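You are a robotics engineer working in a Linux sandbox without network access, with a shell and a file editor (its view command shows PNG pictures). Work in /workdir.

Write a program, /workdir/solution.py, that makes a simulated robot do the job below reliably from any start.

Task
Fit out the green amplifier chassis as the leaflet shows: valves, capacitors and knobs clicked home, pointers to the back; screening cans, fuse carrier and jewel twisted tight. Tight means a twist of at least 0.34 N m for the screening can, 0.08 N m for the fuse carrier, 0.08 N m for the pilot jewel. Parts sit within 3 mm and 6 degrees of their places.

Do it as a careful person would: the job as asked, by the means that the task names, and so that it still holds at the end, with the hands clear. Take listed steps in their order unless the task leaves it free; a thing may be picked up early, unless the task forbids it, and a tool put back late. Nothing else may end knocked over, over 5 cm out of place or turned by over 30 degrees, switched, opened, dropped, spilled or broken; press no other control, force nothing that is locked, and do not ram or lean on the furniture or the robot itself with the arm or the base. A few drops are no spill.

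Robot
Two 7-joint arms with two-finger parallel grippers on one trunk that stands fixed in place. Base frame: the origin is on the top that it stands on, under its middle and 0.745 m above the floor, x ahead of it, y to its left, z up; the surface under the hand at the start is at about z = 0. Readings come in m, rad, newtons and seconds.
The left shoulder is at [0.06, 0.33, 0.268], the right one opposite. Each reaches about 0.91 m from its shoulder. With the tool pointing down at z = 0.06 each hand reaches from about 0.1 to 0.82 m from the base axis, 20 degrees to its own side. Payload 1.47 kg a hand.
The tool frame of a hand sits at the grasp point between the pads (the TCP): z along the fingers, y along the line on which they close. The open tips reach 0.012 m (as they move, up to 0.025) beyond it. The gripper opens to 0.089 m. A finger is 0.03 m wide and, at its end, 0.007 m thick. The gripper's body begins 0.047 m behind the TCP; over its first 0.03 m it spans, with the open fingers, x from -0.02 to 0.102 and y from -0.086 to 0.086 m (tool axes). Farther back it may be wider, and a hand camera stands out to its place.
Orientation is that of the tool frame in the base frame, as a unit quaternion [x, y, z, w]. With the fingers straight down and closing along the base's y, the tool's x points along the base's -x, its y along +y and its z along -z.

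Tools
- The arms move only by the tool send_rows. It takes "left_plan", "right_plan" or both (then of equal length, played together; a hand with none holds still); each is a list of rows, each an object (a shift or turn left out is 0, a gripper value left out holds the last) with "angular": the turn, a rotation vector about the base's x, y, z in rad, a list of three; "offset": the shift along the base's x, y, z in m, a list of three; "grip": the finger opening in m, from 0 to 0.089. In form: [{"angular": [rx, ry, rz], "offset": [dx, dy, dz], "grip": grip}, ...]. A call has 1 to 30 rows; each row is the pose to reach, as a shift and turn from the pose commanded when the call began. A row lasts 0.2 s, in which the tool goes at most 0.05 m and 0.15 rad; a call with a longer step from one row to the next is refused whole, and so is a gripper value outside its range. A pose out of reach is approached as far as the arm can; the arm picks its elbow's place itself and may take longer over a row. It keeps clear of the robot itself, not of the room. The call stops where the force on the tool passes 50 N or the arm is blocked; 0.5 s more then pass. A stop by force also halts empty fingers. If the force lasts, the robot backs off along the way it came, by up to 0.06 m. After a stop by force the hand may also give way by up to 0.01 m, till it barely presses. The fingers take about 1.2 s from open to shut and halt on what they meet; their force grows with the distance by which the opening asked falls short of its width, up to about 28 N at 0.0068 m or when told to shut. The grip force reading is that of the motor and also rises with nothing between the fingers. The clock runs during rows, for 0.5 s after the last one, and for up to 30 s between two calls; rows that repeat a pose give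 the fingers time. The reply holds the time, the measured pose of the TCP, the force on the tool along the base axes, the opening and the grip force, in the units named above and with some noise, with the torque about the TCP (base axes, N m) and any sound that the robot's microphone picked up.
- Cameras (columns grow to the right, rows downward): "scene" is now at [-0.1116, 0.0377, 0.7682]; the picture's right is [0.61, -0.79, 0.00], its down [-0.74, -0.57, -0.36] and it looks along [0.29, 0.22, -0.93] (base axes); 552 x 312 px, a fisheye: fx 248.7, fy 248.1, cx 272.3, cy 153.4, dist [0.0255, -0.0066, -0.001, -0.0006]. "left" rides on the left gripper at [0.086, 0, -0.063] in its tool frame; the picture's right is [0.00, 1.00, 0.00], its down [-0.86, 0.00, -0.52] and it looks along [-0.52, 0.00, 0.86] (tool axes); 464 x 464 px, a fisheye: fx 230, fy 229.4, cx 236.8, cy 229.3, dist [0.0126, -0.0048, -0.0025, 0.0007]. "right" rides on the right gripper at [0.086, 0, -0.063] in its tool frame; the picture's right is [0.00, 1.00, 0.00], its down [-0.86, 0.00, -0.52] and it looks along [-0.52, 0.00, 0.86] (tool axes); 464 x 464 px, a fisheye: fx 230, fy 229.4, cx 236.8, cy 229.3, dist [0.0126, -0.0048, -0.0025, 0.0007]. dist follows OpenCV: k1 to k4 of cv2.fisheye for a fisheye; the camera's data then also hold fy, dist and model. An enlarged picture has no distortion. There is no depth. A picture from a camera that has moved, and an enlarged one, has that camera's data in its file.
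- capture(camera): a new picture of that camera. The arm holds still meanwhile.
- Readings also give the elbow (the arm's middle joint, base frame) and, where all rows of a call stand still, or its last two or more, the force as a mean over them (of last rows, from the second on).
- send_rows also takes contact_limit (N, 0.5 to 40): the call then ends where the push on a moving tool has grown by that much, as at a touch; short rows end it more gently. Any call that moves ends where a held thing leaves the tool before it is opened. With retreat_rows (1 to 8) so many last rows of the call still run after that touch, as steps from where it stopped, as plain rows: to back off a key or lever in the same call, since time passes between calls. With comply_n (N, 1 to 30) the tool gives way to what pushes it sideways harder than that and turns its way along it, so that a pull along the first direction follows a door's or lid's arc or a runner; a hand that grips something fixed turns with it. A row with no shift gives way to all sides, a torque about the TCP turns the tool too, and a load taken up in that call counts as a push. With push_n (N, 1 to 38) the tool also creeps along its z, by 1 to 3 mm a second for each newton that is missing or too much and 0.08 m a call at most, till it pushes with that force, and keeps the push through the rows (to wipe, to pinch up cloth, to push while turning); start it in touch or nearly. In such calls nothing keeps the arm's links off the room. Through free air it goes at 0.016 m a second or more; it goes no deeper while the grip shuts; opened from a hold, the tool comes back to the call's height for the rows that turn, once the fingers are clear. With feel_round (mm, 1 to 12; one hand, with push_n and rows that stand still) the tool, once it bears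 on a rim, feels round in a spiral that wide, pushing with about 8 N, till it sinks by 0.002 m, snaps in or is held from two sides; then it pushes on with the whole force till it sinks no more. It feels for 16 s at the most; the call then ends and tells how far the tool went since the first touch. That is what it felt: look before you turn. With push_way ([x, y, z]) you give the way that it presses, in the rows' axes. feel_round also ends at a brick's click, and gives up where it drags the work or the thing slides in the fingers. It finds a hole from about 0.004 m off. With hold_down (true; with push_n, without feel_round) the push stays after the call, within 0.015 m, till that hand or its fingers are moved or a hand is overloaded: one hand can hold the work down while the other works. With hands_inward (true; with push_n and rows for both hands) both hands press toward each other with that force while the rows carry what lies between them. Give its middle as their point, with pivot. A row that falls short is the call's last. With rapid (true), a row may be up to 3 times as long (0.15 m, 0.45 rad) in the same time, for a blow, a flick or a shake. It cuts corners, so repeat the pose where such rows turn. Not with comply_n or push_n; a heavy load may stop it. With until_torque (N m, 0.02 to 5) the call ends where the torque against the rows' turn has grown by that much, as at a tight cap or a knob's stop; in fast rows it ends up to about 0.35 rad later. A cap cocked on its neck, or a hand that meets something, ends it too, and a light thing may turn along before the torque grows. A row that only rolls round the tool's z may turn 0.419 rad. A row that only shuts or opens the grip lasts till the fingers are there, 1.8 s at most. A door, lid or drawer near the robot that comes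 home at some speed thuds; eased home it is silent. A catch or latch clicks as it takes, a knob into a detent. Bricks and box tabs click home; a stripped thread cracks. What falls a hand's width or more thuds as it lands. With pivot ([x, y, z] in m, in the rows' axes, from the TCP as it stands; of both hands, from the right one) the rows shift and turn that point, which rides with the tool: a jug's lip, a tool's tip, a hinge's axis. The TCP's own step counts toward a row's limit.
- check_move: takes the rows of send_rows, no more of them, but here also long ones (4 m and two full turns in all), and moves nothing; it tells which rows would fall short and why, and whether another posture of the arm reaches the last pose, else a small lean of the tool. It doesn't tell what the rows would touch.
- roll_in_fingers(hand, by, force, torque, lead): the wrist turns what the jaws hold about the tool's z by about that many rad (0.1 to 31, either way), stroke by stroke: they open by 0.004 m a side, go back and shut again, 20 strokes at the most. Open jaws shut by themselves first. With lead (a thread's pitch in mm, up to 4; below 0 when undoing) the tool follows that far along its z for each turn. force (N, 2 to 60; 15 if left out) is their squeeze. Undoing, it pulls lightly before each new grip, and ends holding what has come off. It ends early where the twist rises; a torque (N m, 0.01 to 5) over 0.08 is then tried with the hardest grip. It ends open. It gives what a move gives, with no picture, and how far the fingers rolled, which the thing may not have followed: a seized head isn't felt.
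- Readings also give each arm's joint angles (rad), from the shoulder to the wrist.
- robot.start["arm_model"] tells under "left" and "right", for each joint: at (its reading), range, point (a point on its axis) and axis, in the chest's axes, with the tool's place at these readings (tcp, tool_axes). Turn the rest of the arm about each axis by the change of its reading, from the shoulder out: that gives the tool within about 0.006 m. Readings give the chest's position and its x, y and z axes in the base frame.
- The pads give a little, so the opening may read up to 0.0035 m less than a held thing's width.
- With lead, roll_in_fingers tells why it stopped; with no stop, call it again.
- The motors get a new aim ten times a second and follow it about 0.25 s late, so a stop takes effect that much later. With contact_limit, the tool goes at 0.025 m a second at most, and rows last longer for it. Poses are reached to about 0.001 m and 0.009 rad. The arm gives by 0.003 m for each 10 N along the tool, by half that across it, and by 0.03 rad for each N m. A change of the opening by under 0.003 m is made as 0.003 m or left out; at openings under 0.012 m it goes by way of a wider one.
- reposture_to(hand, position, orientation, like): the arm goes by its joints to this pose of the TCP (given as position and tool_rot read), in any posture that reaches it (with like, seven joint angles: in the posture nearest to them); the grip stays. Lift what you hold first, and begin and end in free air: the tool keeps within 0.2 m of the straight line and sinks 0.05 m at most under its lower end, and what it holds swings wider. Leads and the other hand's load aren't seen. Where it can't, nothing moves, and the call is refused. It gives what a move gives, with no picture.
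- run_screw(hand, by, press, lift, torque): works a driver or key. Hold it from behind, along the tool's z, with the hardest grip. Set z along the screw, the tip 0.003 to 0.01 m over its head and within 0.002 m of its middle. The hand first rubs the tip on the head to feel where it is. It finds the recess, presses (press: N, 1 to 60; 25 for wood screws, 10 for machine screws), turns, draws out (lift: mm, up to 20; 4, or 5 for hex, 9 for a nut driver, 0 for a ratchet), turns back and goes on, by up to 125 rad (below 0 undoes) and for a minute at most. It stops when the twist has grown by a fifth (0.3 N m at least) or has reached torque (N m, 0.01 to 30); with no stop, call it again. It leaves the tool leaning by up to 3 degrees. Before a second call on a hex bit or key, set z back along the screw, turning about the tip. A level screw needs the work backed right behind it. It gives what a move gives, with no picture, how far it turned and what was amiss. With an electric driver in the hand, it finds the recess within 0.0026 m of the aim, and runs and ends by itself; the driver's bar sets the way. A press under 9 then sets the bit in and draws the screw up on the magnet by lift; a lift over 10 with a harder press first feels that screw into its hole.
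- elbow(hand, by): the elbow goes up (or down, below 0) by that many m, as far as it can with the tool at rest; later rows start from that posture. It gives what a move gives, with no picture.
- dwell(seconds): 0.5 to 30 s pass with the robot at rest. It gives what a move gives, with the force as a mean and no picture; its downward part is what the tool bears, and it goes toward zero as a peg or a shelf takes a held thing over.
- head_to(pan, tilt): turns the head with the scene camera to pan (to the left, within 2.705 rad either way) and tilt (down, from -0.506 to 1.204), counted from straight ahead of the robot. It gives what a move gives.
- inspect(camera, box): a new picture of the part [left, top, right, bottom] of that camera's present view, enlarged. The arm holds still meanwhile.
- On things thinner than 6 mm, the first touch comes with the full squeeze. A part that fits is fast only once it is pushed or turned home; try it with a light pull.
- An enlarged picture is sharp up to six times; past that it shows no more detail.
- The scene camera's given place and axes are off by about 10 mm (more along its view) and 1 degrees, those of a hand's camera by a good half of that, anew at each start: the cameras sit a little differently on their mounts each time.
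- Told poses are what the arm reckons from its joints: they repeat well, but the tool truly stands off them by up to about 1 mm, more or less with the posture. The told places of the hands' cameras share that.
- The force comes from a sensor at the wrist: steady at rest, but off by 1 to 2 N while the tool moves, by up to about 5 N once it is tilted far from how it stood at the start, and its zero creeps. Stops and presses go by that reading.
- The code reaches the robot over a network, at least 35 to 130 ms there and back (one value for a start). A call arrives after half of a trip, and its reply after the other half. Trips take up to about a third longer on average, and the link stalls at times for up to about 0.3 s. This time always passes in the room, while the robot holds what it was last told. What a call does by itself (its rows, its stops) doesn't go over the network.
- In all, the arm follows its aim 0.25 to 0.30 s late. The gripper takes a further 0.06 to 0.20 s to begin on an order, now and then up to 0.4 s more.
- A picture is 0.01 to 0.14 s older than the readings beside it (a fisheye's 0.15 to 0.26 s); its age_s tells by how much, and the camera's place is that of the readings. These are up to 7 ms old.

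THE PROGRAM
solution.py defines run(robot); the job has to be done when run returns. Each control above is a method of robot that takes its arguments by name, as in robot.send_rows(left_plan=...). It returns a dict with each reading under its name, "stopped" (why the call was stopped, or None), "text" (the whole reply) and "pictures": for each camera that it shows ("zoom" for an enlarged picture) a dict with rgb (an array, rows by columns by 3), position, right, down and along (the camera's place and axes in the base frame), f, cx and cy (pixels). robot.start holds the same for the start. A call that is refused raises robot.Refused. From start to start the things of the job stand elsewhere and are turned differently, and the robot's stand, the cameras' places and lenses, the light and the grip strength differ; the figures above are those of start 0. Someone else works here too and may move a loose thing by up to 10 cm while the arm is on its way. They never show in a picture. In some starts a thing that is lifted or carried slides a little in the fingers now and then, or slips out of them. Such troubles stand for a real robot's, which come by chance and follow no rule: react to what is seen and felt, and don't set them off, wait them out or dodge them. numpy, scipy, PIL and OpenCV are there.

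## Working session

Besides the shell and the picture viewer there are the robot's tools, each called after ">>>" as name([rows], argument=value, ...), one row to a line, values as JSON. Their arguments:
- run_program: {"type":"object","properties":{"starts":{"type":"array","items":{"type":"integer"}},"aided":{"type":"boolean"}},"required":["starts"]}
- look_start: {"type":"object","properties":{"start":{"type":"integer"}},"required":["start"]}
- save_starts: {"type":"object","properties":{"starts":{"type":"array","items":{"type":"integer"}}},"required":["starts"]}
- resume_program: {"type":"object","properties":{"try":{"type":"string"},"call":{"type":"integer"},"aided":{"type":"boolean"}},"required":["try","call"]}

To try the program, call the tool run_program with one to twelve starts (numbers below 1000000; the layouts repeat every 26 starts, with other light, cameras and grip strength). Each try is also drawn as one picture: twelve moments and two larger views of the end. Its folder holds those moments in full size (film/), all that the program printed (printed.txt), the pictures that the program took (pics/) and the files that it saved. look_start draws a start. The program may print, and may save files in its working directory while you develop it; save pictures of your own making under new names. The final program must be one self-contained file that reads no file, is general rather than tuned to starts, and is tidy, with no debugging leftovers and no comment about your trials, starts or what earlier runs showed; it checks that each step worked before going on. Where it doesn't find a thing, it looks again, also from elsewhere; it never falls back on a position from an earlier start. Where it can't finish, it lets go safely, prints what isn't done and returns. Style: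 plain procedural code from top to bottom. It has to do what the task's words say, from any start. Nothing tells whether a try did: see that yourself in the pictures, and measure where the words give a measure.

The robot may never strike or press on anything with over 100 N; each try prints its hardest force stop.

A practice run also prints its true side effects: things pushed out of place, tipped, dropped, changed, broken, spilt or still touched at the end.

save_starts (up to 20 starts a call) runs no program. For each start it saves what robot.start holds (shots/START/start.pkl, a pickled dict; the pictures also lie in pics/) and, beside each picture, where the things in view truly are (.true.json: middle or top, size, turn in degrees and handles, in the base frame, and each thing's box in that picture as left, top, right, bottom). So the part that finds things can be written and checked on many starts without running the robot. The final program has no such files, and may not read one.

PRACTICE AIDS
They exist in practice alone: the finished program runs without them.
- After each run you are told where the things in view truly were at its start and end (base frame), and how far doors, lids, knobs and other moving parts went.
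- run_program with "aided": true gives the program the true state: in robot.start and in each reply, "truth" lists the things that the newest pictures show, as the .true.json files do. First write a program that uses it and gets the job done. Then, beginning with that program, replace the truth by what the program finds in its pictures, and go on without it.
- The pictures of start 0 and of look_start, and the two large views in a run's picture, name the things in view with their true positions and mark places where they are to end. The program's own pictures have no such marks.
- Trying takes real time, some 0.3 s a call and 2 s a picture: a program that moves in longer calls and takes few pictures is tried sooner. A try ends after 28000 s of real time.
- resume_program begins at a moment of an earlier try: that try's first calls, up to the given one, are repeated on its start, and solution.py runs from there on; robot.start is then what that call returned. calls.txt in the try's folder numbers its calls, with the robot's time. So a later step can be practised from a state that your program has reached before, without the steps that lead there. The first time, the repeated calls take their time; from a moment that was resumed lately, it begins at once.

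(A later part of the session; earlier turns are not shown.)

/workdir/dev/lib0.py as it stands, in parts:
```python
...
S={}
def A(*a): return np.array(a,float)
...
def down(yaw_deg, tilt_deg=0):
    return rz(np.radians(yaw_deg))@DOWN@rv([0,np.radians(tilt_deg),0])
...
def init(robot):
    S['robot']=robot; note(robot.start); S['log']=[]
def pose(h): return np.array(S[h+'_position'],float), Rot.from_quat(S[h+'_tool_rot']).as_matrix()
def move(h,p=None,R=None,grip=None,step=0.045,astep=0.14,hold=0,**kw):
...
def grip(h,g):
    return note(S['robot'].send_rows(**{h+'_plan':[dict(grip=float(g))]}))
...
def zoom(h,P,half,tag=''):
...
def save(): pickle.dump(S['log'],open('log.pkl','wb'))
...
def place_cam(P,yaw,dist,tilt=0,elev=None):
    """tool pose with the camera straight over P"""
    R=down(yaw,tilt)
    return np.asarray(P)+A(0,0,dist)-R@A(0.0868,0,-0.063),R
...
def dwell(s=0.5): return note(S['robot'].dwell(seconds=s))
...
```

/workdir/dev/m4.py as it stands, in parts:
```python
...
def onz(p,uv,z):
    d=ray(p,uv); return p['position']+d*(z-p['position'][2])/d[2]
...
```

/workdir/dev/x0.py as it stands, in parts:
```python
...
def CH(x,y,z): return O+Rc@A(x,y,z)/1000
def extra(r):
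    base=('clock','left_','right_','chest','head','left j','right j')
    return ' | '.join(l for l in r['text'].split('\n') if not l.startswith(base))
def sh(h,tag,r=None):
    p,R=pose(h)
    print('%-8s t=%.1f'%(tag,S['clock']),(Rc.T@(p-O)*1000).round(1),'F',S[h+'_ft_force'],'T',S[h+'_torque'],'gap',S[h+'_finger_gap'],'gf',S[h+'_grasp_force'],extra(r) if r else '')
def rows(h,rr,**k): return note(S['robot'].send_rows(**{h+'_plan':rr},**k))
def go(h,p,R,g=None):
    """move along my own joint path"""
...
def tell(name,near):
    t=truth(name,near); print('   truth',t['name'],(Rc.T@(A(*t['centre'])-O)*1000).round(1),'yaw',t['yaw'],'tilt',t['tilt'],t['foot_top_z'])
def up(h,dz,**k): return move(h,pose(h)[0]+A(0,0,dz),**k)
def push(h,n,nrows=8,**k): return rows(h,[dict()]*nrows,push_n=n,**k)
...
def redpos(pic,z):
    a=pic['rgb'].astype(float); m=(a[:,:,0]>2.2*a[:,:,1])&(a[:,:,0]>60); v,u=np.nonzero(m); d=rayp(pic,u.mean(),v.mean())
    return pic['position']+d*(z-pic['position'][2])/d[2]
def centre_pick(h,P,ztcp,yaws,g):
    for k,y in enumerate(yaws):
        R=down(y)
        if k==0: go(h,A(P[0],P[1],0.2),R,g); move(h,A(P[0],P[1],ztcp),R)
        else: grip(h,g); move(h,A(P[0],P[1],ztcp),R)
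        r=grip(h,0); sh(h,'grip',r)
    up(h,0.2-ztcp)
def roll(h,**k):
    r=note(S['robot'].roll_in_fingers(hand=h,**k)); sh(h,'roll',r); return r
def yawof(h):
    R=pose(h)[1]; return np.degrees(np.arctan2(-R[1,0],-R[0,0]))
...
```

View /workdir/start0/pics/000_scene.png

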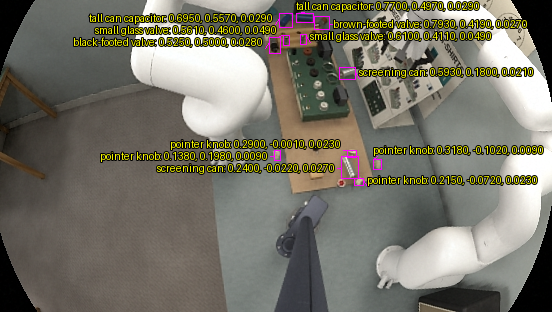

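```bash
cd /workdir; python3 dev/tab.py; cat dev/tab.py; ls runs/013_start10 runs/013_start10/* | head -40; ls shots/3 shots/3/pics; cat shots/3/pics/*left.true.json | head -60
```

```text
start 0 16
    black(367,500,16 y17 t91) black(525,500,28 y-37 t91) brown(793,419,27 y89 t91) fuse(225,99,24 y-41 t90) point(138,198,9 y18 t100) point(215,-72,23 y72 t0) point(290,-1,23 y27 t0) point(318,-102,9 y-57 t107) scree(72,1,15 y24 t90) scree(240,-22,27 y-35 t90) scree(593,180,21 y55 t79) small(561,460,49 y-135 t0) small(610,411,49 y-135 t0) small(660,361,49 y-135 t0) tall(695,557,29 y-77 t90) tall(770,497,29 y-149 t90)
start 1 16
    black(436,430,27 y60 t91) black(581,581,27 y-112 t91) brown(734,475,28 y24 t91) fuse(224,152,24 y48 t90) point(121,167,11 y-117 t0) point(162,-69,9 y38 t107) point(273,-27,23 y104 t0) point(294,-78,23 y-17 t0) scree(216,287,15 y-116 t90) scree(223,86,27 y175 t90) scree(457,-50,15 y131 t90) small(561,460,49 y-135 t0) small(610,411,49 y-135 t0) small(660,361,49 y-135 t0) tall(719,563,28 y71 t70) tall(799,466,29 y-132 t90)
start 2 16
    black(412,575,16 y159 t91) black(694,494,60 y-135 t0) brown(843,646,16 y-138 t91) fuse(192,56,23 y-52 t90) point(169,142,23 y-46 t0) point(290,-32,23 y128 t0) point(303,136,23 y-49 t0) point(345,-67,9 y-38 t107) scree(181,325,15 y94 t90) scree(339,15,27 y-123 t90) scree(407,52,26 y-169 t89) small(596,496,49 y-135 t0) small(646,446,49 y-135 t0) small(695,397,49 y-135 t0) tall(795,513,29 y148 t90) tall(841,443,26 y-37 t75)
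start 3 16
    black(462,510,23 y97 t102) black(658,459,60 y-135 t0) brown(872,532,16 y-142 t91) fuse(252,470,12 y-72 t90) point(99,178,11 y14 t0) point(214,-91,11 y30 t0) point(225,79,23 y-127 t0) point(275,-71,23 y-135 t0) scree(209,327,15 y-21 t90) scree(330,-30,27 y-69 t90) scree(531,109,15 y-76 t90) small(561,460,49 y-135 t0) small(610,411,49 y-135 t0) small(660,361,49 y-135 t0) tall(717,587,25 y58 t77) tall(818,236,18 y-63 t90)
start 4 16
    black(426,456,26 y168 t71) black(564,567,27 y82 t91) brown(822,273,16 y-37 t91) fuse(277,343,12 y-26 t90) point(90,153,11 y-90 t0) point(225,58,23 y-103 t0) point(229,-66,23 y-148 t0) point(320,0,23 y149 t0) scree(315,278,27 y-89 t90) scree(335,122,27 y41 t90) scree(542,105,15 y-88 t90) tall(737,458,29 y-148 t90) tall(755,513,29 y-111 t90)
start 5 16
    black(393,393,28 y14 t90) black(442,453,27 y107 t91) brown(739,463,28 y44 t91) fuse(242,311,12 y-134 t90) point(66,116,9 y100 t100) point(142,-19,11 y-130 t0) point(196,-43,23 y-81 t0) point(236,45,23 y-143 t0) scree(256,212,27 y-68 t90) scree(339,82,27 y-16 t90) scree(545,117,14 y87 t90) tall(719,542,29 y69 t90) tall(840,456,18 y-71 t90)
start 6 16
    black(423,416,28 y110 t91) black(563,553,28 y119 t91) brown(796,404,25 y-6 t107) fuse(253,212,24 y-120 t90) point(130,182,9 y6 t100) point(195,21,23 y-44 t0) point(210,-85,14 y-21 t18) point(334,41,23 y-20 t0) scree(278,277,27 y127 t90) scree(304,-18,27 y100 t90) scree(504,65,14 y-7 t90) tall(722,569,26 y13 t74) tall(766,519,28 y35 t108)
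start 7 16
    black(414,456,24 y93 t75) black(609,508,60 y-135 t0) brown(738,469,28 y-165 t91) fuse(143,135,24 y92 t90) point(178,23,23 y-35 t0) point(268,-83,23 y-5 t0) point(302,358,11 y-109 t0) point(331,-30,23 y-146 t0) scree(57,125,15 y159 t90) scree(65,-50,15 y-161 t90) scree(603,181,17 y-73 t85) tall(726,596,17 y85 t90) tall(798,401,26 y-62 t105)
start 8 16
    black(372,481,16 y-17 t91) black(500,552,22 y84 t102) brown(741,455,28 y50 t91) fuse(105,90,24 y73 t90) point(124,177,11 y108 t0) point(181,26,23 y-39 t0) point(322,-4,23 y-131 t0) point(327,49,23 y40 t0) scree(153,233,15 y139 t90) scree(296,97,47 y-135 t0) scree(424,-8,15 y-27 t90) tall(676,516,30 y-129 t90) tall(872,594,18 y67 t90)
start 9 16
    black(412,395,27 y26 t91) black(460,457,28 y112 t91) brown(800,465,28 y39 t91) fuse(212,157,24 y90 t90) point(123,112,23 y147 t0) point(258,-107,23 y-114 t0) point(348,-90,9 y-53 t107) point(361,3,23 y127 t0) scree(224,107,27 y127 t90) scree(298,310,26 y-63 t89) scree(532,120,21 y7 t103) tall(733,328,25 y-87 t103) tall(800,324,17 y112 t90)
start 10 16
    black(504,644,16 y-101 t91) black(658,459,60 y-135 t0) brown(844,254,16 y-43 t91) fuse(126,59,24 y-32 t90) point(165,-49,9 y165 t100) point(224,-40,23 y53 t0) point(316,88,23 y-134 t0) point(327,320,23 y88 t0) scree(106,182,15 y6 t90) scree(423,-23,15 y-8 t90) scree(563,152,21 y-85 t78) tall(683,540,47 y-135 t0) tall(766,454,30 y-176 t90)
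start 11 16
    black(429,395,28 y101 t91) black(533,586,22 y86 t78) brown(827,438,25 y-79 t108) fuse(140,91,24 y48 t90) point(226,98,23 y70 t0) point(229,-104,11 y28 t0) point(238,291,11 y58 t0) point(304,40,23 y81 t0) scree(178,-78,14 y-128 t90) scree(215,164,27 y-73 t90) scree(486,55,15 y-68 t90) tall(736,488,30 y-33 t90) tall(771,292,17 y74 t90)
start 12 16
    black(448,418,28 y115 t91) black(537,579,24 y93 t76) brown(791,300,16 y112 t91) fuse(173,192,24 y148 t90) point(256,89,23 y-107 t0) point(269,328,11 y-85 t0) point(296,124,23 y35 t0) point(338,94,23 y113 t0) scree(85,169,15 y117 t90) scree(145,9,27 y-131 t90) scree(380,17,26 y174 t89) tall(683,540,47 y-135 t0) tall(742,446,29 y-139 t90)
start 13 16
    black(402,556,16 y80 t91) black(495,478,28 y163 t91) brown(782,446,28 y101 t91) fuse(110,125,24 y-112 t90) pilot(276,100,24 y-31 t0) point(183,-40,23 y103 t0) point(212,287,11 y26 t0) point(277,-54,23 y-106 t0) point(376,-47,9 y-36 t107) scree(94,172,15 y-40 t90) scree(281,17,27 y-170 t90) scree(359,30,27 y-78 t90) tall(713,341,29 y141 t90) tall(720,537,29 y-173 t90)
start 14 16
    black(384,473,15 y180 t91) black(433,524,15 y176 t91) brown(893,545,16 y36 t91) fuse(131,215,12 y55 t90) point(81,147,9 y136 t100) point(164,-13,23 y-165 t0) point(253,-46,23 y4 t0) point(302,99,23 y13 t0) scree(289,287,26 y-94 t91) scree(424,15,22 y27 t102) scree(465,91,27 y90 t90) tall(733,501,30 y-104 t90) tall(748,381,30 y138 t90)
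start 15 16
    black(440,453,28 y113 t90) black(512,511,28 y115 t91) brown(708,409,60 y-135 t0) fuse(158,105,24 y174 t90) point(157,-43,9 y-64 t107) point(183,-63,11 y-142 t0) point(212,188,23 y-8 t0) point(383,-66,9 y-59 t107) scree(78,233,14 y-26 t90) scree(255,-80,26 y103 t89) scree(481,74,21 y-89 t79) tall(721,500,30 y-136 t90) tall(815,486,25 y83 t103)
start 16 16
    black(455,630,16 y84 t91) black(579,582,27 y11 t91) brown(762,289,16 y111 t91) fuse(283,247,24 y-49 t90) point(180,255,9 y80 t100) point(266,-64,23 y-167 t0) point(273,-4,23 y-137 t0) point(303,59,23 y-161 t0) scree(141,22,27 y37 t90) scree(291,125,27 y79 t90) scree(554,153,15 y-132 t90) tall(731,536,29 y-162 t90) tall(805,402,25 y-82 t76)
start 17 16
    black(488,467,28 y-61 t91) black(552,592,24 y94 t75) brown(878,543,16 y-121 t91) fuse(235,285,12 y108 t90) point(106,103,23 y104 t0) point(179,-59,11 y-104 t0) point(260,-67,23 y-36 t0) point(267,94,23 y-116 t0) scree(292,144,27 y10 t90) scree(316,294,27 y-21 t90) scree(368,59,27 y-165 t90) tall(725,538,30 y-136 t90) tall(743,480,47 y-135 t0)
start 18 16
    black(344,405,16 y-64 t91) black(582,555,28 y-42 t91) brown(828,395,16 y-61 t91) fuse(162,226,12 y41 t90) point(256,175,23 y145 t0) point(263,108,23 y-131 t0) point(308,-47,23 y16 t0) point(308,30,23 y72 t0) scree(203,-91,22 y173 t104) scree(304,266,27 y-87 t90) scree(593,175,14 y-54 t90) tall(706,545,29 y-173 t90) tall(731,459,30 y-142 t90)
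start 19 16
    black(457,521,22 y88 t80) black(658,459,60 y-135 t0) brown(736,335,16 y-42 t91) fuse(164,245,12 y157 t90) point(175,14,23 y23 t0) point(242,247,23 y-15 t0) point(267,-73,23 y-155 t0) point(271,62,23 y-20 t0) scree(185,-148,15 y82 t90) scree(273,125,27 y-52 t90) scree(425,-58,15 y128 t90) tall(734,464,30 y-131 t90) tall(894,398,18 y141 t90)
start 20 16
    black(374,481,16 y100 t91) black(559,606,23 y88 t103) brown(803,397,23 y-4 t104) fuse(303,338,12 y-115 t90) point(152,-32,11 y22 t0) point(216,-57,23 y-152 t0) point(302,-52,23 y107 t0) point(305,273,23 y100 t0) scree(124,105,27 y104 t90) scree(275,42,27 y-100 t90) scree(516,67,15 y133 t90) tall(771,261,18 y98 t90) tall(799,468,29 y148 t90)
start 21 16
    black(484,467,28 y174 t91) black(557,568,27 y-81 t91) brown(708,409,60 y-135 t0) fuse(166,248,16 y146 t180) point(118,101,23 y121 t0) point(220,82,23 y-7 t0) point(292,-69,23 y29 t0) point(335,-33,23 y149 t0) scree(213,-104,21 y120 t78) scree(243,236,26 y-114 t91) scree(451,40,21 y3 t103) tall(788,462,29 y171 t90) tall(814,623,18 y-113 t90)
start 22 16
    black(403,480,18 y120 t94) black(501,491,28 y-21 t91) brown(734,284,16 y-78 t91) fuse(191,186,24 y38 t90) point(115,188,11 y-118 t0) point(198,-49,23 y55 t0) point(267,21,23 y-119 t0) point(305,-32,23 y123 t0) scree(225,61,27 y-69 t90) scree(311,339,25 y176 t111) scree(438,-13,15 y-45 t90) tall(719,504,30 y-113 t90) tall(793,445,29 y110 t90)
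start 23 16
    black(505,632,16 y-34 t91) black(658,459,60 y-135 t0) brown(929,328,16 y-50 t91) fuse(118,190,12 y31 t90) point(172,-4,23 y-169 t0) point(283,305,23 y63 t0) point(305,-41,23 y-61 t0) point(307,99,23 y-25 t0) scree(191,303,15 y-94 t90) scree(234,-68,26 y-173 t89) scree(605,187,15 y-44 t90) tall(693,508,30 y46 t90) tall(861,387,18 y-175 t90)
start 24 16
    black(412,402,28 y117 t91) black(456,545,16 y163 t91) brown(672,531,28 y-109 t91) fuse(24,205,12 y130 t90) point(181,-34,23 y46 t0) point(203,30,23 y-165 t0) point(257,228,23 y145 t0) point(284,-38,23 y-44 t0) scree(193,276,15 y-25 t90) scree(234,-81,26 y-164 t91) scree(422,-48,15 y105 t90) tall(750,311,17 y-45 t90) tall(906,413,18 y167 t90)
start 25 16
    black(402,393,28 y137 t91) black(500,492,28 y117 t91) brown(846,495,16 y64 t91) fuse(147,159,24 y87 t90) point(276,246,23 y170 t0) point(286,-33,23 y93 t0) point(293,146,23 y10 t0) point(386,-39,9 y-55 t107) scree(191,27,26 y111 t90) scree(252,330,15 y-33 t90) scree(590,156,14 y-4 t90) tall(683,517,30 y-128 t90) tall(757,514,29 y129 t90)
import json,sys
for s in range(26):
    al={}
    for c in ['scene','right','left']:
        d=json.load(open(f'shots/{s}/pics/000_{c}.true.json'))
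        for t in d['things']:
            al[(t['name'],tuple(t['centre']))]=t
        extra=[k for k in d if k not in('time_s','things')]
        if extra: print(extra)
    print('start',s,len(al))
    line=[]
    for k in sorted(al):
        t=al[k]
        if t['name']=='small glass valve' and s>3: 
            continue
        line.append('%s(%d,%d,%d y%d t%d)'%(t['name'].split()[0][:5],*[round(1000*x) for x in t['centre']],t['yaw'],t['tilt']))
    print('   ',' '.join(line))
runs/013_start10/calls.txt
runs/013_start10/film.png
runs/013_start10/printed.txt
runs/013_start10/solution.py

runs/013_start10:
calls.txt
film
film.png
pics
printed.txt
solution.py

runs/013_start10/film:
00_0s.png
01_17s.png
02_34s.png
03_51s.png
04_70s.png
05_87s.png
06_109s.png
07_135s.png
08_160s.png
09_188s.png
10_220s.png
11_253s.png

runs/013_start10/pics:
230_zoom.json
230_zoom.png
shots/3:
pics
start.pkl

shots/3/pics:
000_left.json
000_left.png
000_left.true.json
000_right.json
000_right.png
000_right.true.json
000_scene.json
000_scene.png
000_scene.true.json
{"time_s": 0.0, "things": [{"name": "brown-footed valve", "centre": [0.872, 0.532, 0.016], "size": [0.032, 0.032, 0.09], "yaw": -142.0, "tilt": 91, "foot_top_z": [-0.004, 0.035], "box": [275, 319, 306, 339]}, {"name": "black-footed valve", "centre": [0.658, 0.459, 0.06], "size": [0.032, 0.032, 0.09], "yaw": -135.0, "tilt": 0, "foot_top_z": [0.015, 0.105], "box": [264, 272, 286, 309]}, {"name": "black-footed valve", "centre": [0.462, 0.51, 0.023], "size": [0.032, 0.032, 0.09], "yaw": 97.0, "tilt": 102, "foot_top_z": [-0.003, 0.048], "box": [286, 177, 335, 201]}, {"name": "small glass valve", "centre": [0.66, 0.361, 0.049], "size": [0.021, 0.021, 0.056], "yaw": -135.0, "tilt": 0, "foot_top_z": [0.021, 0.077], "box": [220, 276, 232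, 297]}, {"name": "screening can", "centre": [0.531, 0.109, 0.015], "size": [0.029, 0.029, 0.069], "yaw": -76.0, "tilt": 90, "foot_top_z": [-0.006, 0.035], "box": [90, 205, 117, 241]}, {"name": "small glass valve", "centre": [0.61, 0.411, 0.049], "size": [0.021, 0.021, 0.056], "yaw": -135.0, "tilt": 0, "foot_top_z": [0.021, 0.077], "box": [246, 258, 259, 280]}, {"name": "screening can", "centre": [0.33, -0.03, 0.027], "size": [0.029, 0.029, 0.069], "yaw": -69.0, "tilt": 90, "foot_top_z": [0.012, 0.041], "box": [12, 113, 50, 164]}, {"name": "small glass valve", "centre": [0.561, 0.46, 0.049], "size": [0.021, 0.021, 0.056], "yaw": -135.0, "tilt": 0, "foot_top_z": [0.021, 0.077], "box": [273, 236, 288, 259]}, {"name": "screening can", "centre": [0.209, 0.327, 0.015], "size": [0.029, 0.029, 0.069], "yaw": -21.0, "tilt": 90, "foot_top_z": [-0.003, 0.032], "box": [170, 18, 225, 53]}, {"name": "tall can capacitor", "centre": [0.818, 0.236, 0.018], "size": [0.035, 0.035, 0.07], "yaw": -63.0, "tilt": 90, "foot_top_z": [-0.005, 0.04], "box": [175, 309, 195, 331]}, {"name": "tall can capacitor", "centre": [0.717, 0.587, 0.025], "size": [0.035, 0.035, 0.07], "yaw": 58.0, "tilt": 77, "foot_top_z": [-0.001, 0.05], "box": [309, 283, 324, 300]}, {"name": "pointer knob", "centre": [0.214, -0.091, 0.011], "size": [0.023, 0.029, 0.021], "yaw": 30.0, "tilt": 0, "foot_top_z": [0.0, 0.021], "box": [3, 85, 20, 105]}, {"name": "pointer knob", "centre": [0.275, -0.071, 0.023], "size": [0.023, 0.029, 0.021], "yaw": -135.0, "tilt": 0, "foot_top_z": [0.012, 0.033], "box": [9, 106, 27, 128]}, {"name": "pointer knob", "centre": [0.225, 0.079, 0.023], "size": [0.023, 0.029, 0.021], "yaw": -127.0, "tilt": 0, "foot_top_z": [0.012, 0.033], "box": [53, 59, 76, 85]}, {"name": "pointer knob", "centre": [0.099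, 0.178, 0.011], "size": [0.023, 0.029, 0.021], "yaw": 14.0, "tilt": 0, "foot_top_z": [0.0, 0.021], "box": [94, -13, 127, 12]}, {"name": "fuse carrier", "centre": [0.252, 0.47, 0.012], "size": [0.023, 0.023, 0.031], "yaw": -72.0, "tilt": 90, "foot_top_z": [-0.004, 0.027], "box": [285, 51, 306, 74]}]}
```

View /workdir/runs/013_start10/film.png

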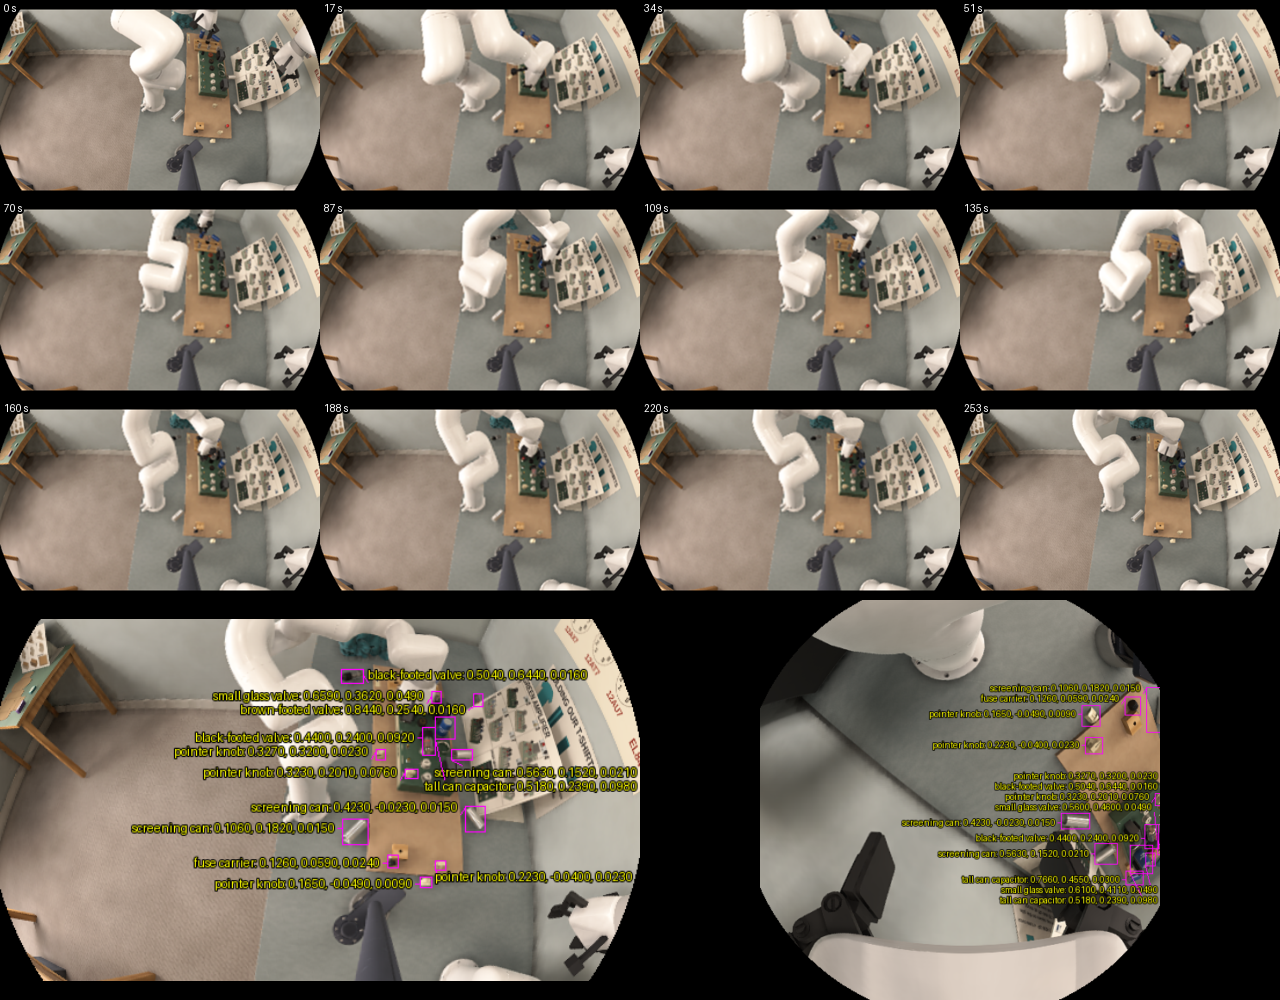

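```bash
cd /workdir; cat dev/e7.py; cat runs/012_start10/calls.txt | cut -c1-160 | sed -n 60,125p; cat dev/m3.py dev/m4.py dev/mont.py dev/last.sh
```

```text
def run(robot):
    init(robot); h='left'
    move('right',A(0.22,-0.3,0.3))
    a=np.radians(-134+90); K=A(0.316,0.088,0)-0.0028*A(np.cos(a),np.sin(a),0); R=down(-44)
    go(h,K+A(0,0,0.12),R,0.04); dwell(); zoom(h,K+A(0,0,0.03),0.022,'knob')
    move(h,K+A(0,0,0.012+0.011+0.025),R); r=grip(h,0); sh(h,'grip',r); up(h,0.1); dwell(); zoom(h,pose(h)[0]-A(0,0,0.022),0.022,'held')
    T=CH(128,-62,0); R=down(-45)
    go(h,T+A(0,0,0.15),R)
    for o in [(-2,0),(-1,0),(1,0),(2,0),(0,-2),(0,-1),(0,1),(0,2),(0,0)]:
        move(h,T+A(0,0,0.077+0.036+0.002)+Rc@A(*o,0)/1000,R); sh(h,str(o))
        r=push(h,4,comply_n=1); sh(h,'push',r); 
        if o!=(0,0): up(h,0.115-pose(h)[0][2])
    for n in (8,12,16,22):
        r=push(h,n,comply_n=1); sh(h,'push%d'%n,r)
    zoom(h,T+A(0,0,0.08),0.025,'in'); tell('knob',T)
    grip(h,0.035); up(h,0.06); dwell(); zoom(h,T+A(0,0,0.08),0.025,'done'); tell('knob',T)
    # cap
    centre_pick(h,A(0.683,0.540),0.082,(-20,-110),0.06); tell('tall',(0.683,0.54))
    T=CH(-35,52,0); R=down(-45)
    go(h,T+A(0,0,0.2),R); move(h,T+A(0,0,0.08+0.07+0.003),R); dwell(); sh(h,'over'); zoom(h,T+A(0,0,0.09),0.04,'over')
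    for n in (4,8,12,16,22,28):
        r=push(h,n,comply_n=1); sh(h,'push%d'%n,r)
    tell('tall',T); grip(h,0.05); up(h,0.06); dwell(); zoom(h,T+A(0,0,0.11),0.045,'done'); tell('tall',T)
    # valve
    V=A(0.658,0.459,0); R=down(-45)
    go(h,V+A(0,0,0.2),R,0.055); dwell(); zoom(h,V+A(0,0,0.06),0.05,'rack'); move(h,V+A(0,0,0.1),R); r=grip(h,0); sh(h,'grip',r); up(h,0.11); dwell(); zoom(h,pose(h)[0]-A(0,0,0.05),0.04,'held')
    T=CH(-71,-8,0); R=down(-45-22)
    go(h,T+A(0,0,0.21),R); move(h,T+A(0,0,0.076+0.085+0.003),R); dwell(); sh(h,'over'); zoom(h,T+A(0,0,0.085),0.03,'over'); tell('black',T)
    for n in (4,8,12,16,22,28):
        r=push(h,n,comply_n=1); sh(h,'push%d'%n,r)
    zoom(h,T+A(0,0,0.085),0.03,'in'); tell('black',T); grip(h,0.05); up(h,0.05); dwell(); zoom(h,T+A(0,0,0.12),0.05,'done'); tell('black',T)
    # jewel
    J=A(0.235,-0.06,0.03); p,R=place_cam(J,-135,0.2); go(h,p,R,0.05); dwell(); J=redpos(zoom(h,J,0.06),0.033); print(J); zoom(h,J,0.02); print([t for t in S['truth'] if 'jewel' in t['name']])
    save()
    centre_pick(h,J,0.012+0.003+0.025,(-135,-225),0.04); dwell(); zoom(h,pose(h)[0]-A(0,0,0.022),0.022,'held')
    T=CH(-73,-62,0); R=down(-45)
    go(h,T+A(0,0,0.2),R); move(h,T+A(0,0,0.084+0.028),R); dwell(); sh(h,'over'); zoom(h,T+A(0,0,0.08),0.025,'over')
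    for n in (3,3,6):
        r=push(h,n,comply_n=1); sh(h,'push%d'%n,r)
    zoom(h,T+A(0,0,0.08),0.025,'in')
    save()
60 84.3 s send_rows
61 86.5 s send_rows
62 88.7 s send_rows
63 90.3 s send_rows
64 91.4 s send_rows
65 92.4 s dwell
66 92.5 s inspect
67 94.5 s send_rows
68 95.5 s dwell
69 95.6 s inspect
70 96.7 s send_rows
71 98.5 s send_rows
72 99.8 s send_rows
73 100.9 s dwell
74 100.9 s inspect
75 102.8 s send_rows
76 103.8 s send_rows
77 104.9 s dwell
78 105.0 s inspect
79 107.2 s send_rows
80 109.4 s send_rows
81 111.5 s send_rows
82 113.7 s send_rows
83 115.9 s send_rows
84 118.0 s send_rows
85 118.1 s inspect
86 119.7 s send_rows
87 120.6 s send_rows
88 121.7 s dwell
89 121.7 s inspect
90 125.1 s send_rows
91 126.2 s dwell
92 126.2 s inspect
93 126.3 s inspect
94 127.7 s send_rows
95 129.1 s send_rows
96 130.4 s send_rows
97 131.6 s send_rows
98 134.5 s send_rows
99 135.9 s send_rows
100 137.3 s send_rows
101 138.3 s dwell
102 138.4 s inspect
103 143.3 s send_rows
104 144.5 s send_rows
105 145.7 s send_rows
106 146.7 s dwell
107 146.8 s inspect
108 148.9 s send_rows
109 151.1 s send_rows
110 153.3 s send_rows
111 153.3 s inspect
import sys; sys.path.insert(0,'dev')
from core0 import *
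from scipy.optimize import least_squares
def patch(pic,P,Rc,half,res):
    n=int(round(half/res)); g=np.arange(-n,n+1)*res
    X,Y=np.meshgrid(g,g)
    u=project(pic,P+X.reshape(-1,1)*Rc[:,0]+Y.reshape(-1,1)*Rc[:,1]).astype(np.float32)
    ok=((u>1)&(u<462)).all(1).reshape(X.shape)
    return cv2.remap(pic['rgb'],u[:,0].reshape(X.shape),u[:,1].reshape(X.shape),cv2.INTER_LINEAR).astype(np.float32),ok
def template(kind,res,sc=1):
    half=0.0125 if kind=='oct' else 0.009
    n=int(round(half/res)); g=np.arange(-n,n+1)*res; X,Y=np.meshgrid(g,g); T=np.zeros(X.shape,np.float32)
    if kind=='oct': dots=[(0.0087*np.cos(a),0.0087*np.sin(a),0.0016) for a in np.arange(8)*np.pi/4]
    else: dots=[(0.0061*np.cos(a),0.0061*np.sin(a),0.00105) for a in np.arange(9)*np.pi/5]+[(0,0,0.0028)]
    for x,y,r in dots: T+=np.clip((r*sc-np.hypot(X-x*sc,Y-y*sc))/res/2+0.5,0,1)
    return T if kind=='oct' else -T
def find(pic,P,Rc,kind,search=0.014,res=0.0002):
    T=template(kind,res); half=search+T.shape[0]//2*res
    im,ok=patch(pic,P,Rc,half,res)
    g=im[:,:,1]
    c=cv2.matchTemplate(g,T,cv2.TM_CCOEFF_NORMED)
    _,v,_,(x,y)=cv2.minMaxLoc(c)
    if not(0<x<c.shape[1]-1 and 0<y<c.shape[0]-1) or not ok[y:y+T.shape[0],x:x+T.shape[1]].all(): return None,0
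    dx=0.5*(c[y,x-1]-c[y,x+1])/(c[y,x-1]-2*v+c[y,x+1]); dy=0.5*(c[y-1,x]-c[y+1,x])/(c[y-1,x]-2*v+c[y+1,x])
    m=c.shape[0]//2
    return P+Rc[:,0]*(x+dx-m)*res+Rc[:,1]*(y+dy-m)*res,v
if __name__=='__main__':
  Rc=rz(np.radians(-135))
  for s,O in ((0,A(0.45,0.24,0)),(5,A(0.45,0.24,0)),(2,A(0.485,0.275,0))):
    L=pickle.load(open(f'runs/007_start{s}/log.pkl','rb'))
    xs=[-0.141,-0.083,-0.026,0.031,0.079,0.127]
    obs=[]
    for i,p in enumerate(L):
        if p.get('model'): continue
        for k,x in enumerate(xs):
            Q,v=find(p,O+Rc@A(x,-0.014,0.064),Rc,'oct' if k<3 else 'nov')
            if v>0.6:
                Rm=np.c_[p['right'],p['down'],p['along']]
                obs.append((i,k,p['position'],Rm,Rm.T@unit(Q-p['position']),v))
    def res(x):
        r=[]
        for i,k,c,Rm,d,v in obs:
            P=O+Rc@x[6+3*k:9+3*k]
            e=(Rm@rv(x[3:6])).T@(P-(c+Rm@x[:3]))
            r+=list((e[:2]/e[2]-d[:2]/d[2])*e[2]*1000)
        return np.array(r)
    x0=np.r_[np.zeros(6),np.array([[x,-0.014,0.064] for x in xs]).ravel()]
    f=least_squares(res,x0,loss='soft_l1',f_scale=0.3)
    print(s,len(obs),'rms',np.sqrt(np.mean(f.fun**2)),'cam',f.x[:3]*1000,np.degrees(f.x[3:6])); print(f.x[6:].reshape(-1,3).T*1000)
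    if s==0:
        print([(o[0],o[1],round(o[5],2),*np.round(r,2).tolist()) for o,r in zip(obs,f.fun.reshape(-1,2))])
    pickle.dump(f.x,open(f'dev/cal{s}.pkl','wb'))
import sys; sys.path.insert(0,'dev')
from lib0 import *
Rc=rz(np.radians(-135)); O=A(0.45,0.24,0)
L=pickle.load(open('runs/009_start0/log.pkl','rb'))
cal=pickle.load(open('dev/cal0.pkl','rb'))
def corr(p,x):
    p=dict(p); Rm=np.c_[p['right'],p['down'],p['along']]; p['position']=p['position']+Rm@x[:3]; R2=Rm@rv(x[3:6]); p['right'],p['down'],p['along']=R2.T; return p
def ray(pic,uv):
    x=(uv[0]-pic['cx'])/pic['f']; y=(uv[1]-pic['cy'])/pic.get('fy',pic['f'])
    if pic.get('model'):
        td=np.hypot(x,y); t=td; k=pic['dist']
        for _ in range(8): t=td/(1+k[0]*t**2+k[1]*t**4+k[2]*t**6+k[3]*t**8)
        v=A(np.sin(t)*x/td,np.sin(t)*y/td,np.cos(t))
    else: v=unit((x,y,1))
    return np.c_[pic['right'],pic['down'],pic['along']]@v
def tri(obs):
    M=np.zeros((3,3)); b=np.zeros(3)
    for p,uv in obs:
        d=ray(p,uv); Q=np.eye(3)-np.outer(d,d); M+=Q; b+=Q@p['position']
    P=np.linalg.solve(M,b); return P,[np.round(np.linalg.norm(np.cross(P-p['position'],ray(p,uv))),4) for p,uv in obs]
def onz(p,uv,z):
    d=ray(p,uv); return p['position']+d*(z-p['position'][2])/d[2]
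def C(P): return (Rc.T@(P-O)*1000).round(0)
if __name__=='__main__':
    r39=L[-5]; p43,p46,p50,p53=[corr(p,cal) for p in L[-4:]]
    o43,o46,o50,o53,o39=A(1920,0),A(0,464),A(640,464),A(1280,464),A(1280,0)
    print('leaf TL',C(tri([(p43,A(2297,327)-o43),(p50,A(874,808)-o50)])[0]))
    print('leaf TR',C(tri([(p43,A(2109,327)-o43),(p50,A(757,803)-o50)])[0]))
    print('leaf BL',C(onz(p43,A(2294,191)-o43,0)),C(onz(p46,A(167,646)-o46,0)),C(onz(p50,A(875,700)-o50,0)))
    print('leaf BR',C(onz(p43,A(2110,187)-o43,0)),C(onz(p50,A(734,701)-o50,0)))
    print('leaf2 TL',C(tri([(p43,A(2295,362)-o43),(p50,A(876,835)-o50)])[0]))
    print('wall',C(onz(p43,A(2000,241)-o43,0)),C(onz(p43,A(2350,240)-o43,0)),C(onz(p46,A(280,745)-o46,0)),C(onz(p46,A(380,675)-o46,0)),C(onz(p46,A(180,708)-o46,0)),C(onz(r39,A(1420,150)-o39,0)),C(onz(r39,A(1520,30)-o39,0)))
    print('cloth',[C(onz(p46,A(*u)-o46,0.01)) for u in [(340,628),(375,570),(400,563),(455,590),(450,668),(380,645)]])
    print('board',[C(onz(p53,A(*u)-o53,0.012)) for u in [(1456,698),(1592,698)]],[C(onz(p46,A(*u)-o46,0.012)) for u in [(352,580),(250,682)]],C(onz(p50,A(996,584)-o50,0.012)))
    print('table front',C(onz(p53,A(1300,520)-o53,0)),C(onz(p53,A(1355,660)-o53,0)))
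    print('bases',C(A(0.06,0.33,0)),C(A(0.06,-0.33,0)),C(A(0,0,0)))
def plane(pic,P0,ex,ey,xr,yr,res,tick=0.02):
    xs=np.arange(xr[0],xr[1],res); ys=np.arange(yr[1],yr[0],-res); X,Y=np.meshgrid(xs,ys)
    pics=pic if isinstance(pic,list) else [pic]; im=None
    for pic in pics:
        P=P0+X.reshape(-1,1)*ex+Y.reshape(-1,1)*ey
        u=project(pic,P).astype(np.float32); u[(P-pic['position'])@pic['along']<0]=-9
        a=cv2.remap(pic['rgb'],u[:,0].reshape(X.shape),u[:,1].reshape(X.shape),cv2.INTER_CUBIC)[:,:,::-1].copy()
        if im is None: im=a
        else: m=im.sum(2)==0; im[m]=a[m]
    for x in np.arange(np.ceil(xr[0]/tick-1e-6)*tick,xr[1],tick):
        c=int((x-xr[0])/res); cv2.putText(im,'%d'%round(x*1000),(c+2,12),0,0.36,(0,255,255))
        for y in np.arange(np.ceil(yr[0]/tick-1e-6)*tick,yr[1],tick):
            r=int((yr[1]-y)/res); cv2.circle(im,(c,r),1,(0,255,255),-1)
            if x<xr[0]+tick-1e-6: cv2.putText(im,'%d'%round(y*1000),(2,r-2),0,0.36,(0,255,255))
    return im
import sys,cv2,numpy as np
# mont.py out cols scale files...
out=sys.argv[1]; cols=int(sys.argv[2]); sc=float(sys.argv[3]); fs=sys.argv[4:]
rot=False
if fs[0]=='-r': rot=True; fs=fs[1:]
ims=[cv2.imread(f) for f in fs]
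if rot: ims=[np.ascontiguousarray(i[::-1,::-1]) for i in ims]
ims=[cv2.resize(i,None,fx=sc,fy=sc,interpolation=cv2.INTER_CUBIC if sc>1 else cv2.INTER_AREA) for i in ims]
h=max(i.shape[0] for i in ims); w=max(i.shape[1] for i in ims)
rows=(len(ims)+cols-1)//cols
M=np.zeros((rows*h,cols*w,3),np.uint8)
for k,i in enumerate(ims):
    r,c=divmod(k,cols); M[r*h:r*h+i.shape[0],c*w:c*w+i.shape[1]]=i
    cv2.putText(M,fs[k].split('/')[-1][:-4],(c*w+3,r*h+14),0,0.45,(0,255,255),1)
cv2.imwrite(out,M)
#!/bin/bash
# montage of the last run's zooms
d=$(ls -dt /workdir/runs/* | head -1); python3 /workdir/dev/mont.py /workdir/dev/v.png ${1:-4} ${2:-0.8} -r $(ls $d/pics/*zoom.png | tail -n ${3:-16})
```

```bash
cd /workdir; cat > dev/e9.py <<'EOF'
def run(robot):
    init(robot); h='left'
    for k in range(3):
        r=roll(h,by=6.0,lead=1.0,torque=0.1,force=15)
        print(yawof(h))
        zoom(h,CH(-73,-62,80),0.025,'in')
    print([t for t in S['truth'] if 'jewel' in t['name']])
EOF
cat dev/lib0.py dev/x0.py dev/e9.py > solution.py
```

```text
(no output)
```

>>> resume_program(try="012_start10", call=110, aided=true)

```text
start 10: the program ran to its end; ended at 223 s after 6 calls; force stops 0; side effects: lv jewel is still touched; picture: runs/014_start10/film.png
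truly, at the start (base frame, m): brown-footed valve middle [0.844, 0.254, 0.016], turned -43.0 degrees; black-footed valve middle [0.658, 0.459, 0.06], turned -135.0 degrees; black-footed valve middle [0.504, 0.644, 0.016], turned -101.0 degrees; small glass valve middle [0.66, 0.361, 0.049], turned -135.0 degrees; screening can middle [0.563, 0.152, 0.021], turned -85.0 degrees; small glass valve middle [0.61, 0.411, 0.049], turned -135.0 degrees; screening can middle [0.423, -0.023, 0.015], turned -8.0 degrees; small glass valve middle [0.561, 0.46, 0.049], turned -135.0 degrees; screening can middle [0.106, 0.182, 0.015], turned 6.0 degrees; tall can capacitor middle [0.766, 0.454, 0.03], turned -176.0 degrees; tall can capacitor middle [0.683, 0.54, 0.047], turned -135.0 degrees; pointer knob middle [0.316, 0.088, 0.023], turned -134.0 degrees; pointer knob middle [0.224, -0.04, 0.023], turned 53.0 degrees; pointer knob middle [0.165, -0.049, 0.009], turned 165.0 degrees; pointer knob middle [0.327, 0.32, 0.023], turned 88.0 degrees; fuse carrier middle [0.126, 0.059, 0.024], turned -32.0 degrees
truly, at the end (base frame, m): brown-footed valve middle [0.844, 0.254, 0.016], turned -43.0 degrees; black-footed valve middle [0.519, 0.284, 0.109], turned -172.0 degrees; black-footed valve middle [0.504, 0.644, 0.016], turned -101.0 degrees; small glass valve middle [0.66, 0.361, 0.049], turned -135.0 degrees; screening can middle [0.563, 0.152, 0.021], turned -85.0 degrees; small glass valve middle [0.61, 0.411, 0.049], turned -135.0 degrees; screening can middle [0.423, -0.023, 0.015], turned -8.0 degrees; small glass valve middle [0.561, 0.46, 0.049], turned -135.0 degrees; screening can middle [0.106, 0.182, 0.015], turned 6.0 degrees; tall can capacitor middle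 [0.766, 0.454, 0.03], turned -176.0 degrees; tall can capacitor middle [0.517, 0.239, 0.098], turned -70.0 degrees; pointer knob middle [0.323, 0.201, 0.076], turned -135.0 degrees; pointer knob middle [0.224, -0.04, 0.023], turned 53.0 degrees; pointer knob middle [0.165, -0.049, 0.009], turned 165.0 degrees; pointer knob middle [0.327, 0.32, 0.023], turned 88.0 degrees; fuse carrier middle [0.126, 0.059, 0.024], turned -32.0 degrees
roll     t=189.4 [-72.5 -63.5  95.9] F [0.5, 0.6, 0.4] T [-0.04, 0.05, 0.03] gap 0.0336 gf 0.0 fingers rolled: 3.508 | strokes: 6 | stopped: the twist at the wrist rose to the torque asked for
-113.16131199741767
roll     t=201.5 [-72.8 -63.9  95.8] F [0.4, 1.7, 0.2] T [-0.1, 0.07, 0.05] gap 0.0324 gf 0.0 fingers rolled: 0.035 | strokes: 2 | stopped: the twist at the wrist rose to the torque asked for
-121.69708485585143
roll     t=222.9 [-72.4 -64.1  99.5] F [0.4, 0.5, 0.1] T [-0.07, 0.07, -0.02] gap 0.0216 gf 27.7 heard: pop | fingers rolled: 0.0 | strokes: 2 | stopped: it has come off its thread and is still held
-121.10020138402263
[]
```

```bash
cd /workdir; cat > /tmp/j.py <<'EOF'
import sys; sys.path.insert(0,'dev')
from m4 import *
for s in range(26):
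    st=pickle.load(open(f'shots/{s}/start.pkl','rb'))
    p=st['pictures']['scene']; a=p['rgb'].astype(float)
    m=((a[:,:,0]>1.9*a[:,:,1])&(a[:,:,0]>1.9*a[:,:,2])&(a[:,:,0]>50)).astype(np.uint8)
    n,l,stt,c=cv2.connectedComponentsWithStats(m)
    out=[]
    for i in range(1,n):
        P=onz(p,c[i],0.03)
        if P[0]<0.5 and P[0]>0 and abs(P[1])<0.5: out.append((P[:2]*1000).round().tolist()+[int(stt[i,4])])
    print(s,out)
EOF
python3 /tmp/j.py
```

```text
0 [[170.0, -16.0, 14]]
1 [[326.0, -12.0, 14]]
2 [[215.0, 16.0, 15]]
3 [[215.0, -28.0, 11]]
4 [[175.0, -57.0, 8]]
5 [[281.0, -70.0, 16]]
6 [[343.0, 100.0, 12]]
7 [[232.0, -49.0, 15]]
8 [[310.0, -65.0, 16], [147.0, 57.0, 1]]
9 [[159.0, -6.0, 10]]
10 [[337.0, 323.0, 1], [177.0, 59.0, 2], [301.0, -50.0, 25], [169.0, 34.0, 4], [129.0, 60.0, 1]]
11 [[265.0, 11.0, 16]]
12 [[288.0, -63.0, 18]]
13 [[270.0, 94.0, 15]]
14 [[234.0, -8.0, 16]]
15 [[342.0, 90.0, 16], [168.0, 48.0, 1]]
16 [[187.0, -37.0, 16]]
17 [[127.0, -2.0, 12]]
18 [[160.0, -7.0, 12]]
19 [[249.0, 4.0, 16], [151.0, 70.0, 3]]
20 [[167.0, 27.0, 9]]
21 [[252.0, -9.0, 16]]
22 [[250.0, -85.0, 16]]
23 [[262.0, 15.0, 13]]
24 [[308.0, 111.0, 9]]
25 [[228.0, -33.0, 13]]
```

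```bash
cd /workdir; cat > dev/e10.py <<'EOF'
def fine(h,total,step,n,tmax):
    done=0
    while done<total:
        rr=[dict(angular=[0,0,-step])]*3
        r=rows(h,rr,push_n=n) if n else rows(h,rr)
        done+=step
        print('%.2f yaw %.1f z %.1f'%(done,yawof(h),pose(h)[0][2]*1000),S[h+'_ft_force'],S[h+'_torque'],S[h+'_finger_gap'],extra(r))
        if abs(S[h+'_torque'][2])>tmax or 'crack' in r['text']: break
def run(robot):
    init(robot); h='left'
    move('right',A(0.22,-0.3,0.3))
    J=A(0.310,-0.065,0.03); p,R=place_cam(J,-135,0.2); go(h,p,R,0.05); dwell(); J=redpos(zoom(h,J,0.06),0.033); print(J); zoom(h,J,0.02)
    centre_pick(h,J,0.012+0.005+0.025,(-135,-225),0.04); dwell(); zoom(h,pose(h)[0]-A(0,0,0.022),0.022,'held')
    T=CH(-73,-62,0); R=down(-45)
    go(h,T+A(0,0,0.2),R); move(h,T+A(0,0,0.084+0.030),R); dwell(); sh(h,'over'); zoom(h,T+A(0,0,0.08),0.025,'over')
    for n in (3,6):
        r=push(h,n,comply_n=1); sh(h,'push%d'%n,r)
    zoom(h,T+A(0,0,0.08),0.025,'in')
    for k in range(3):
        r=roll(h,by=8.0,lead=1.0,torque=0.1,force=15); print(yawof(h))
        zoom(h,CH(-73,-62,80),0.025,'in')
        if 'twist' in extra(r): break
    grip(h,0); fine(h,0.6,0.03,0,0.3)
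    grip(h,0.04); up(h,0.06); dwell(); zoom(h,T+A(0,0,0.085),0.025,'done')
    # small valve
    V=A(0.610,0.411,0); R=down(-45)
    go(h,V+A(0,0,0.2),R,0.04); move(h,V+A(0,0,0.08),R); r=grip(h,0); sh(h,'grip',r); up(h,0.1)
    T=CH(85,-8,0)
    go(h,T+A(0,0,0.19),R); move(h,T+A(0,0,0.076+0.059+0.003),R); dwell(); sh(h,'over')
    for n in (4,12,22):
        r=push(h,n,comply_n=1); sh(h,'push%d'%n,r)
    grip(h,0.04); up(h,0.06); dwell(); zoom(h,T+A(0,0,0.1),0.035,'done'); tell('small',T)
    # can
    K=A(0.296,0.097,0); centre_pick(h,K,0.081,(-45,-135),0.05); tell('screen',K); up(h,0.03)
    R=down(45)
    go(h,T+A(0,0,0.23),R); move(h,T+A(0,0,0.126+0.069+0.003),R); dwell(); sh(h,'over'); zoom(h,T+A(0,0,0.126),0.035,'over'); tell('screen',T)
    for n in (3,3,6,10):
        r=push(h,n,comply_n=1); sh(h,'push%d'%n,r)
    zoom(h,T+A(0,0,0.09),0.035,'in'); tell('screen',T)
    fine(h,2.5,0.1,5,0.1); tell('screen',T)
    fine(h,0.6,0.03,0,0.6); tell('screen',T)
    zoom(h,T+A(0,0,0.09),0.035,'in')
    save()
EOF
cat dev/lib0.py dev/x0.py dev/e10.py > solution.py
```

```text
(no output)
```

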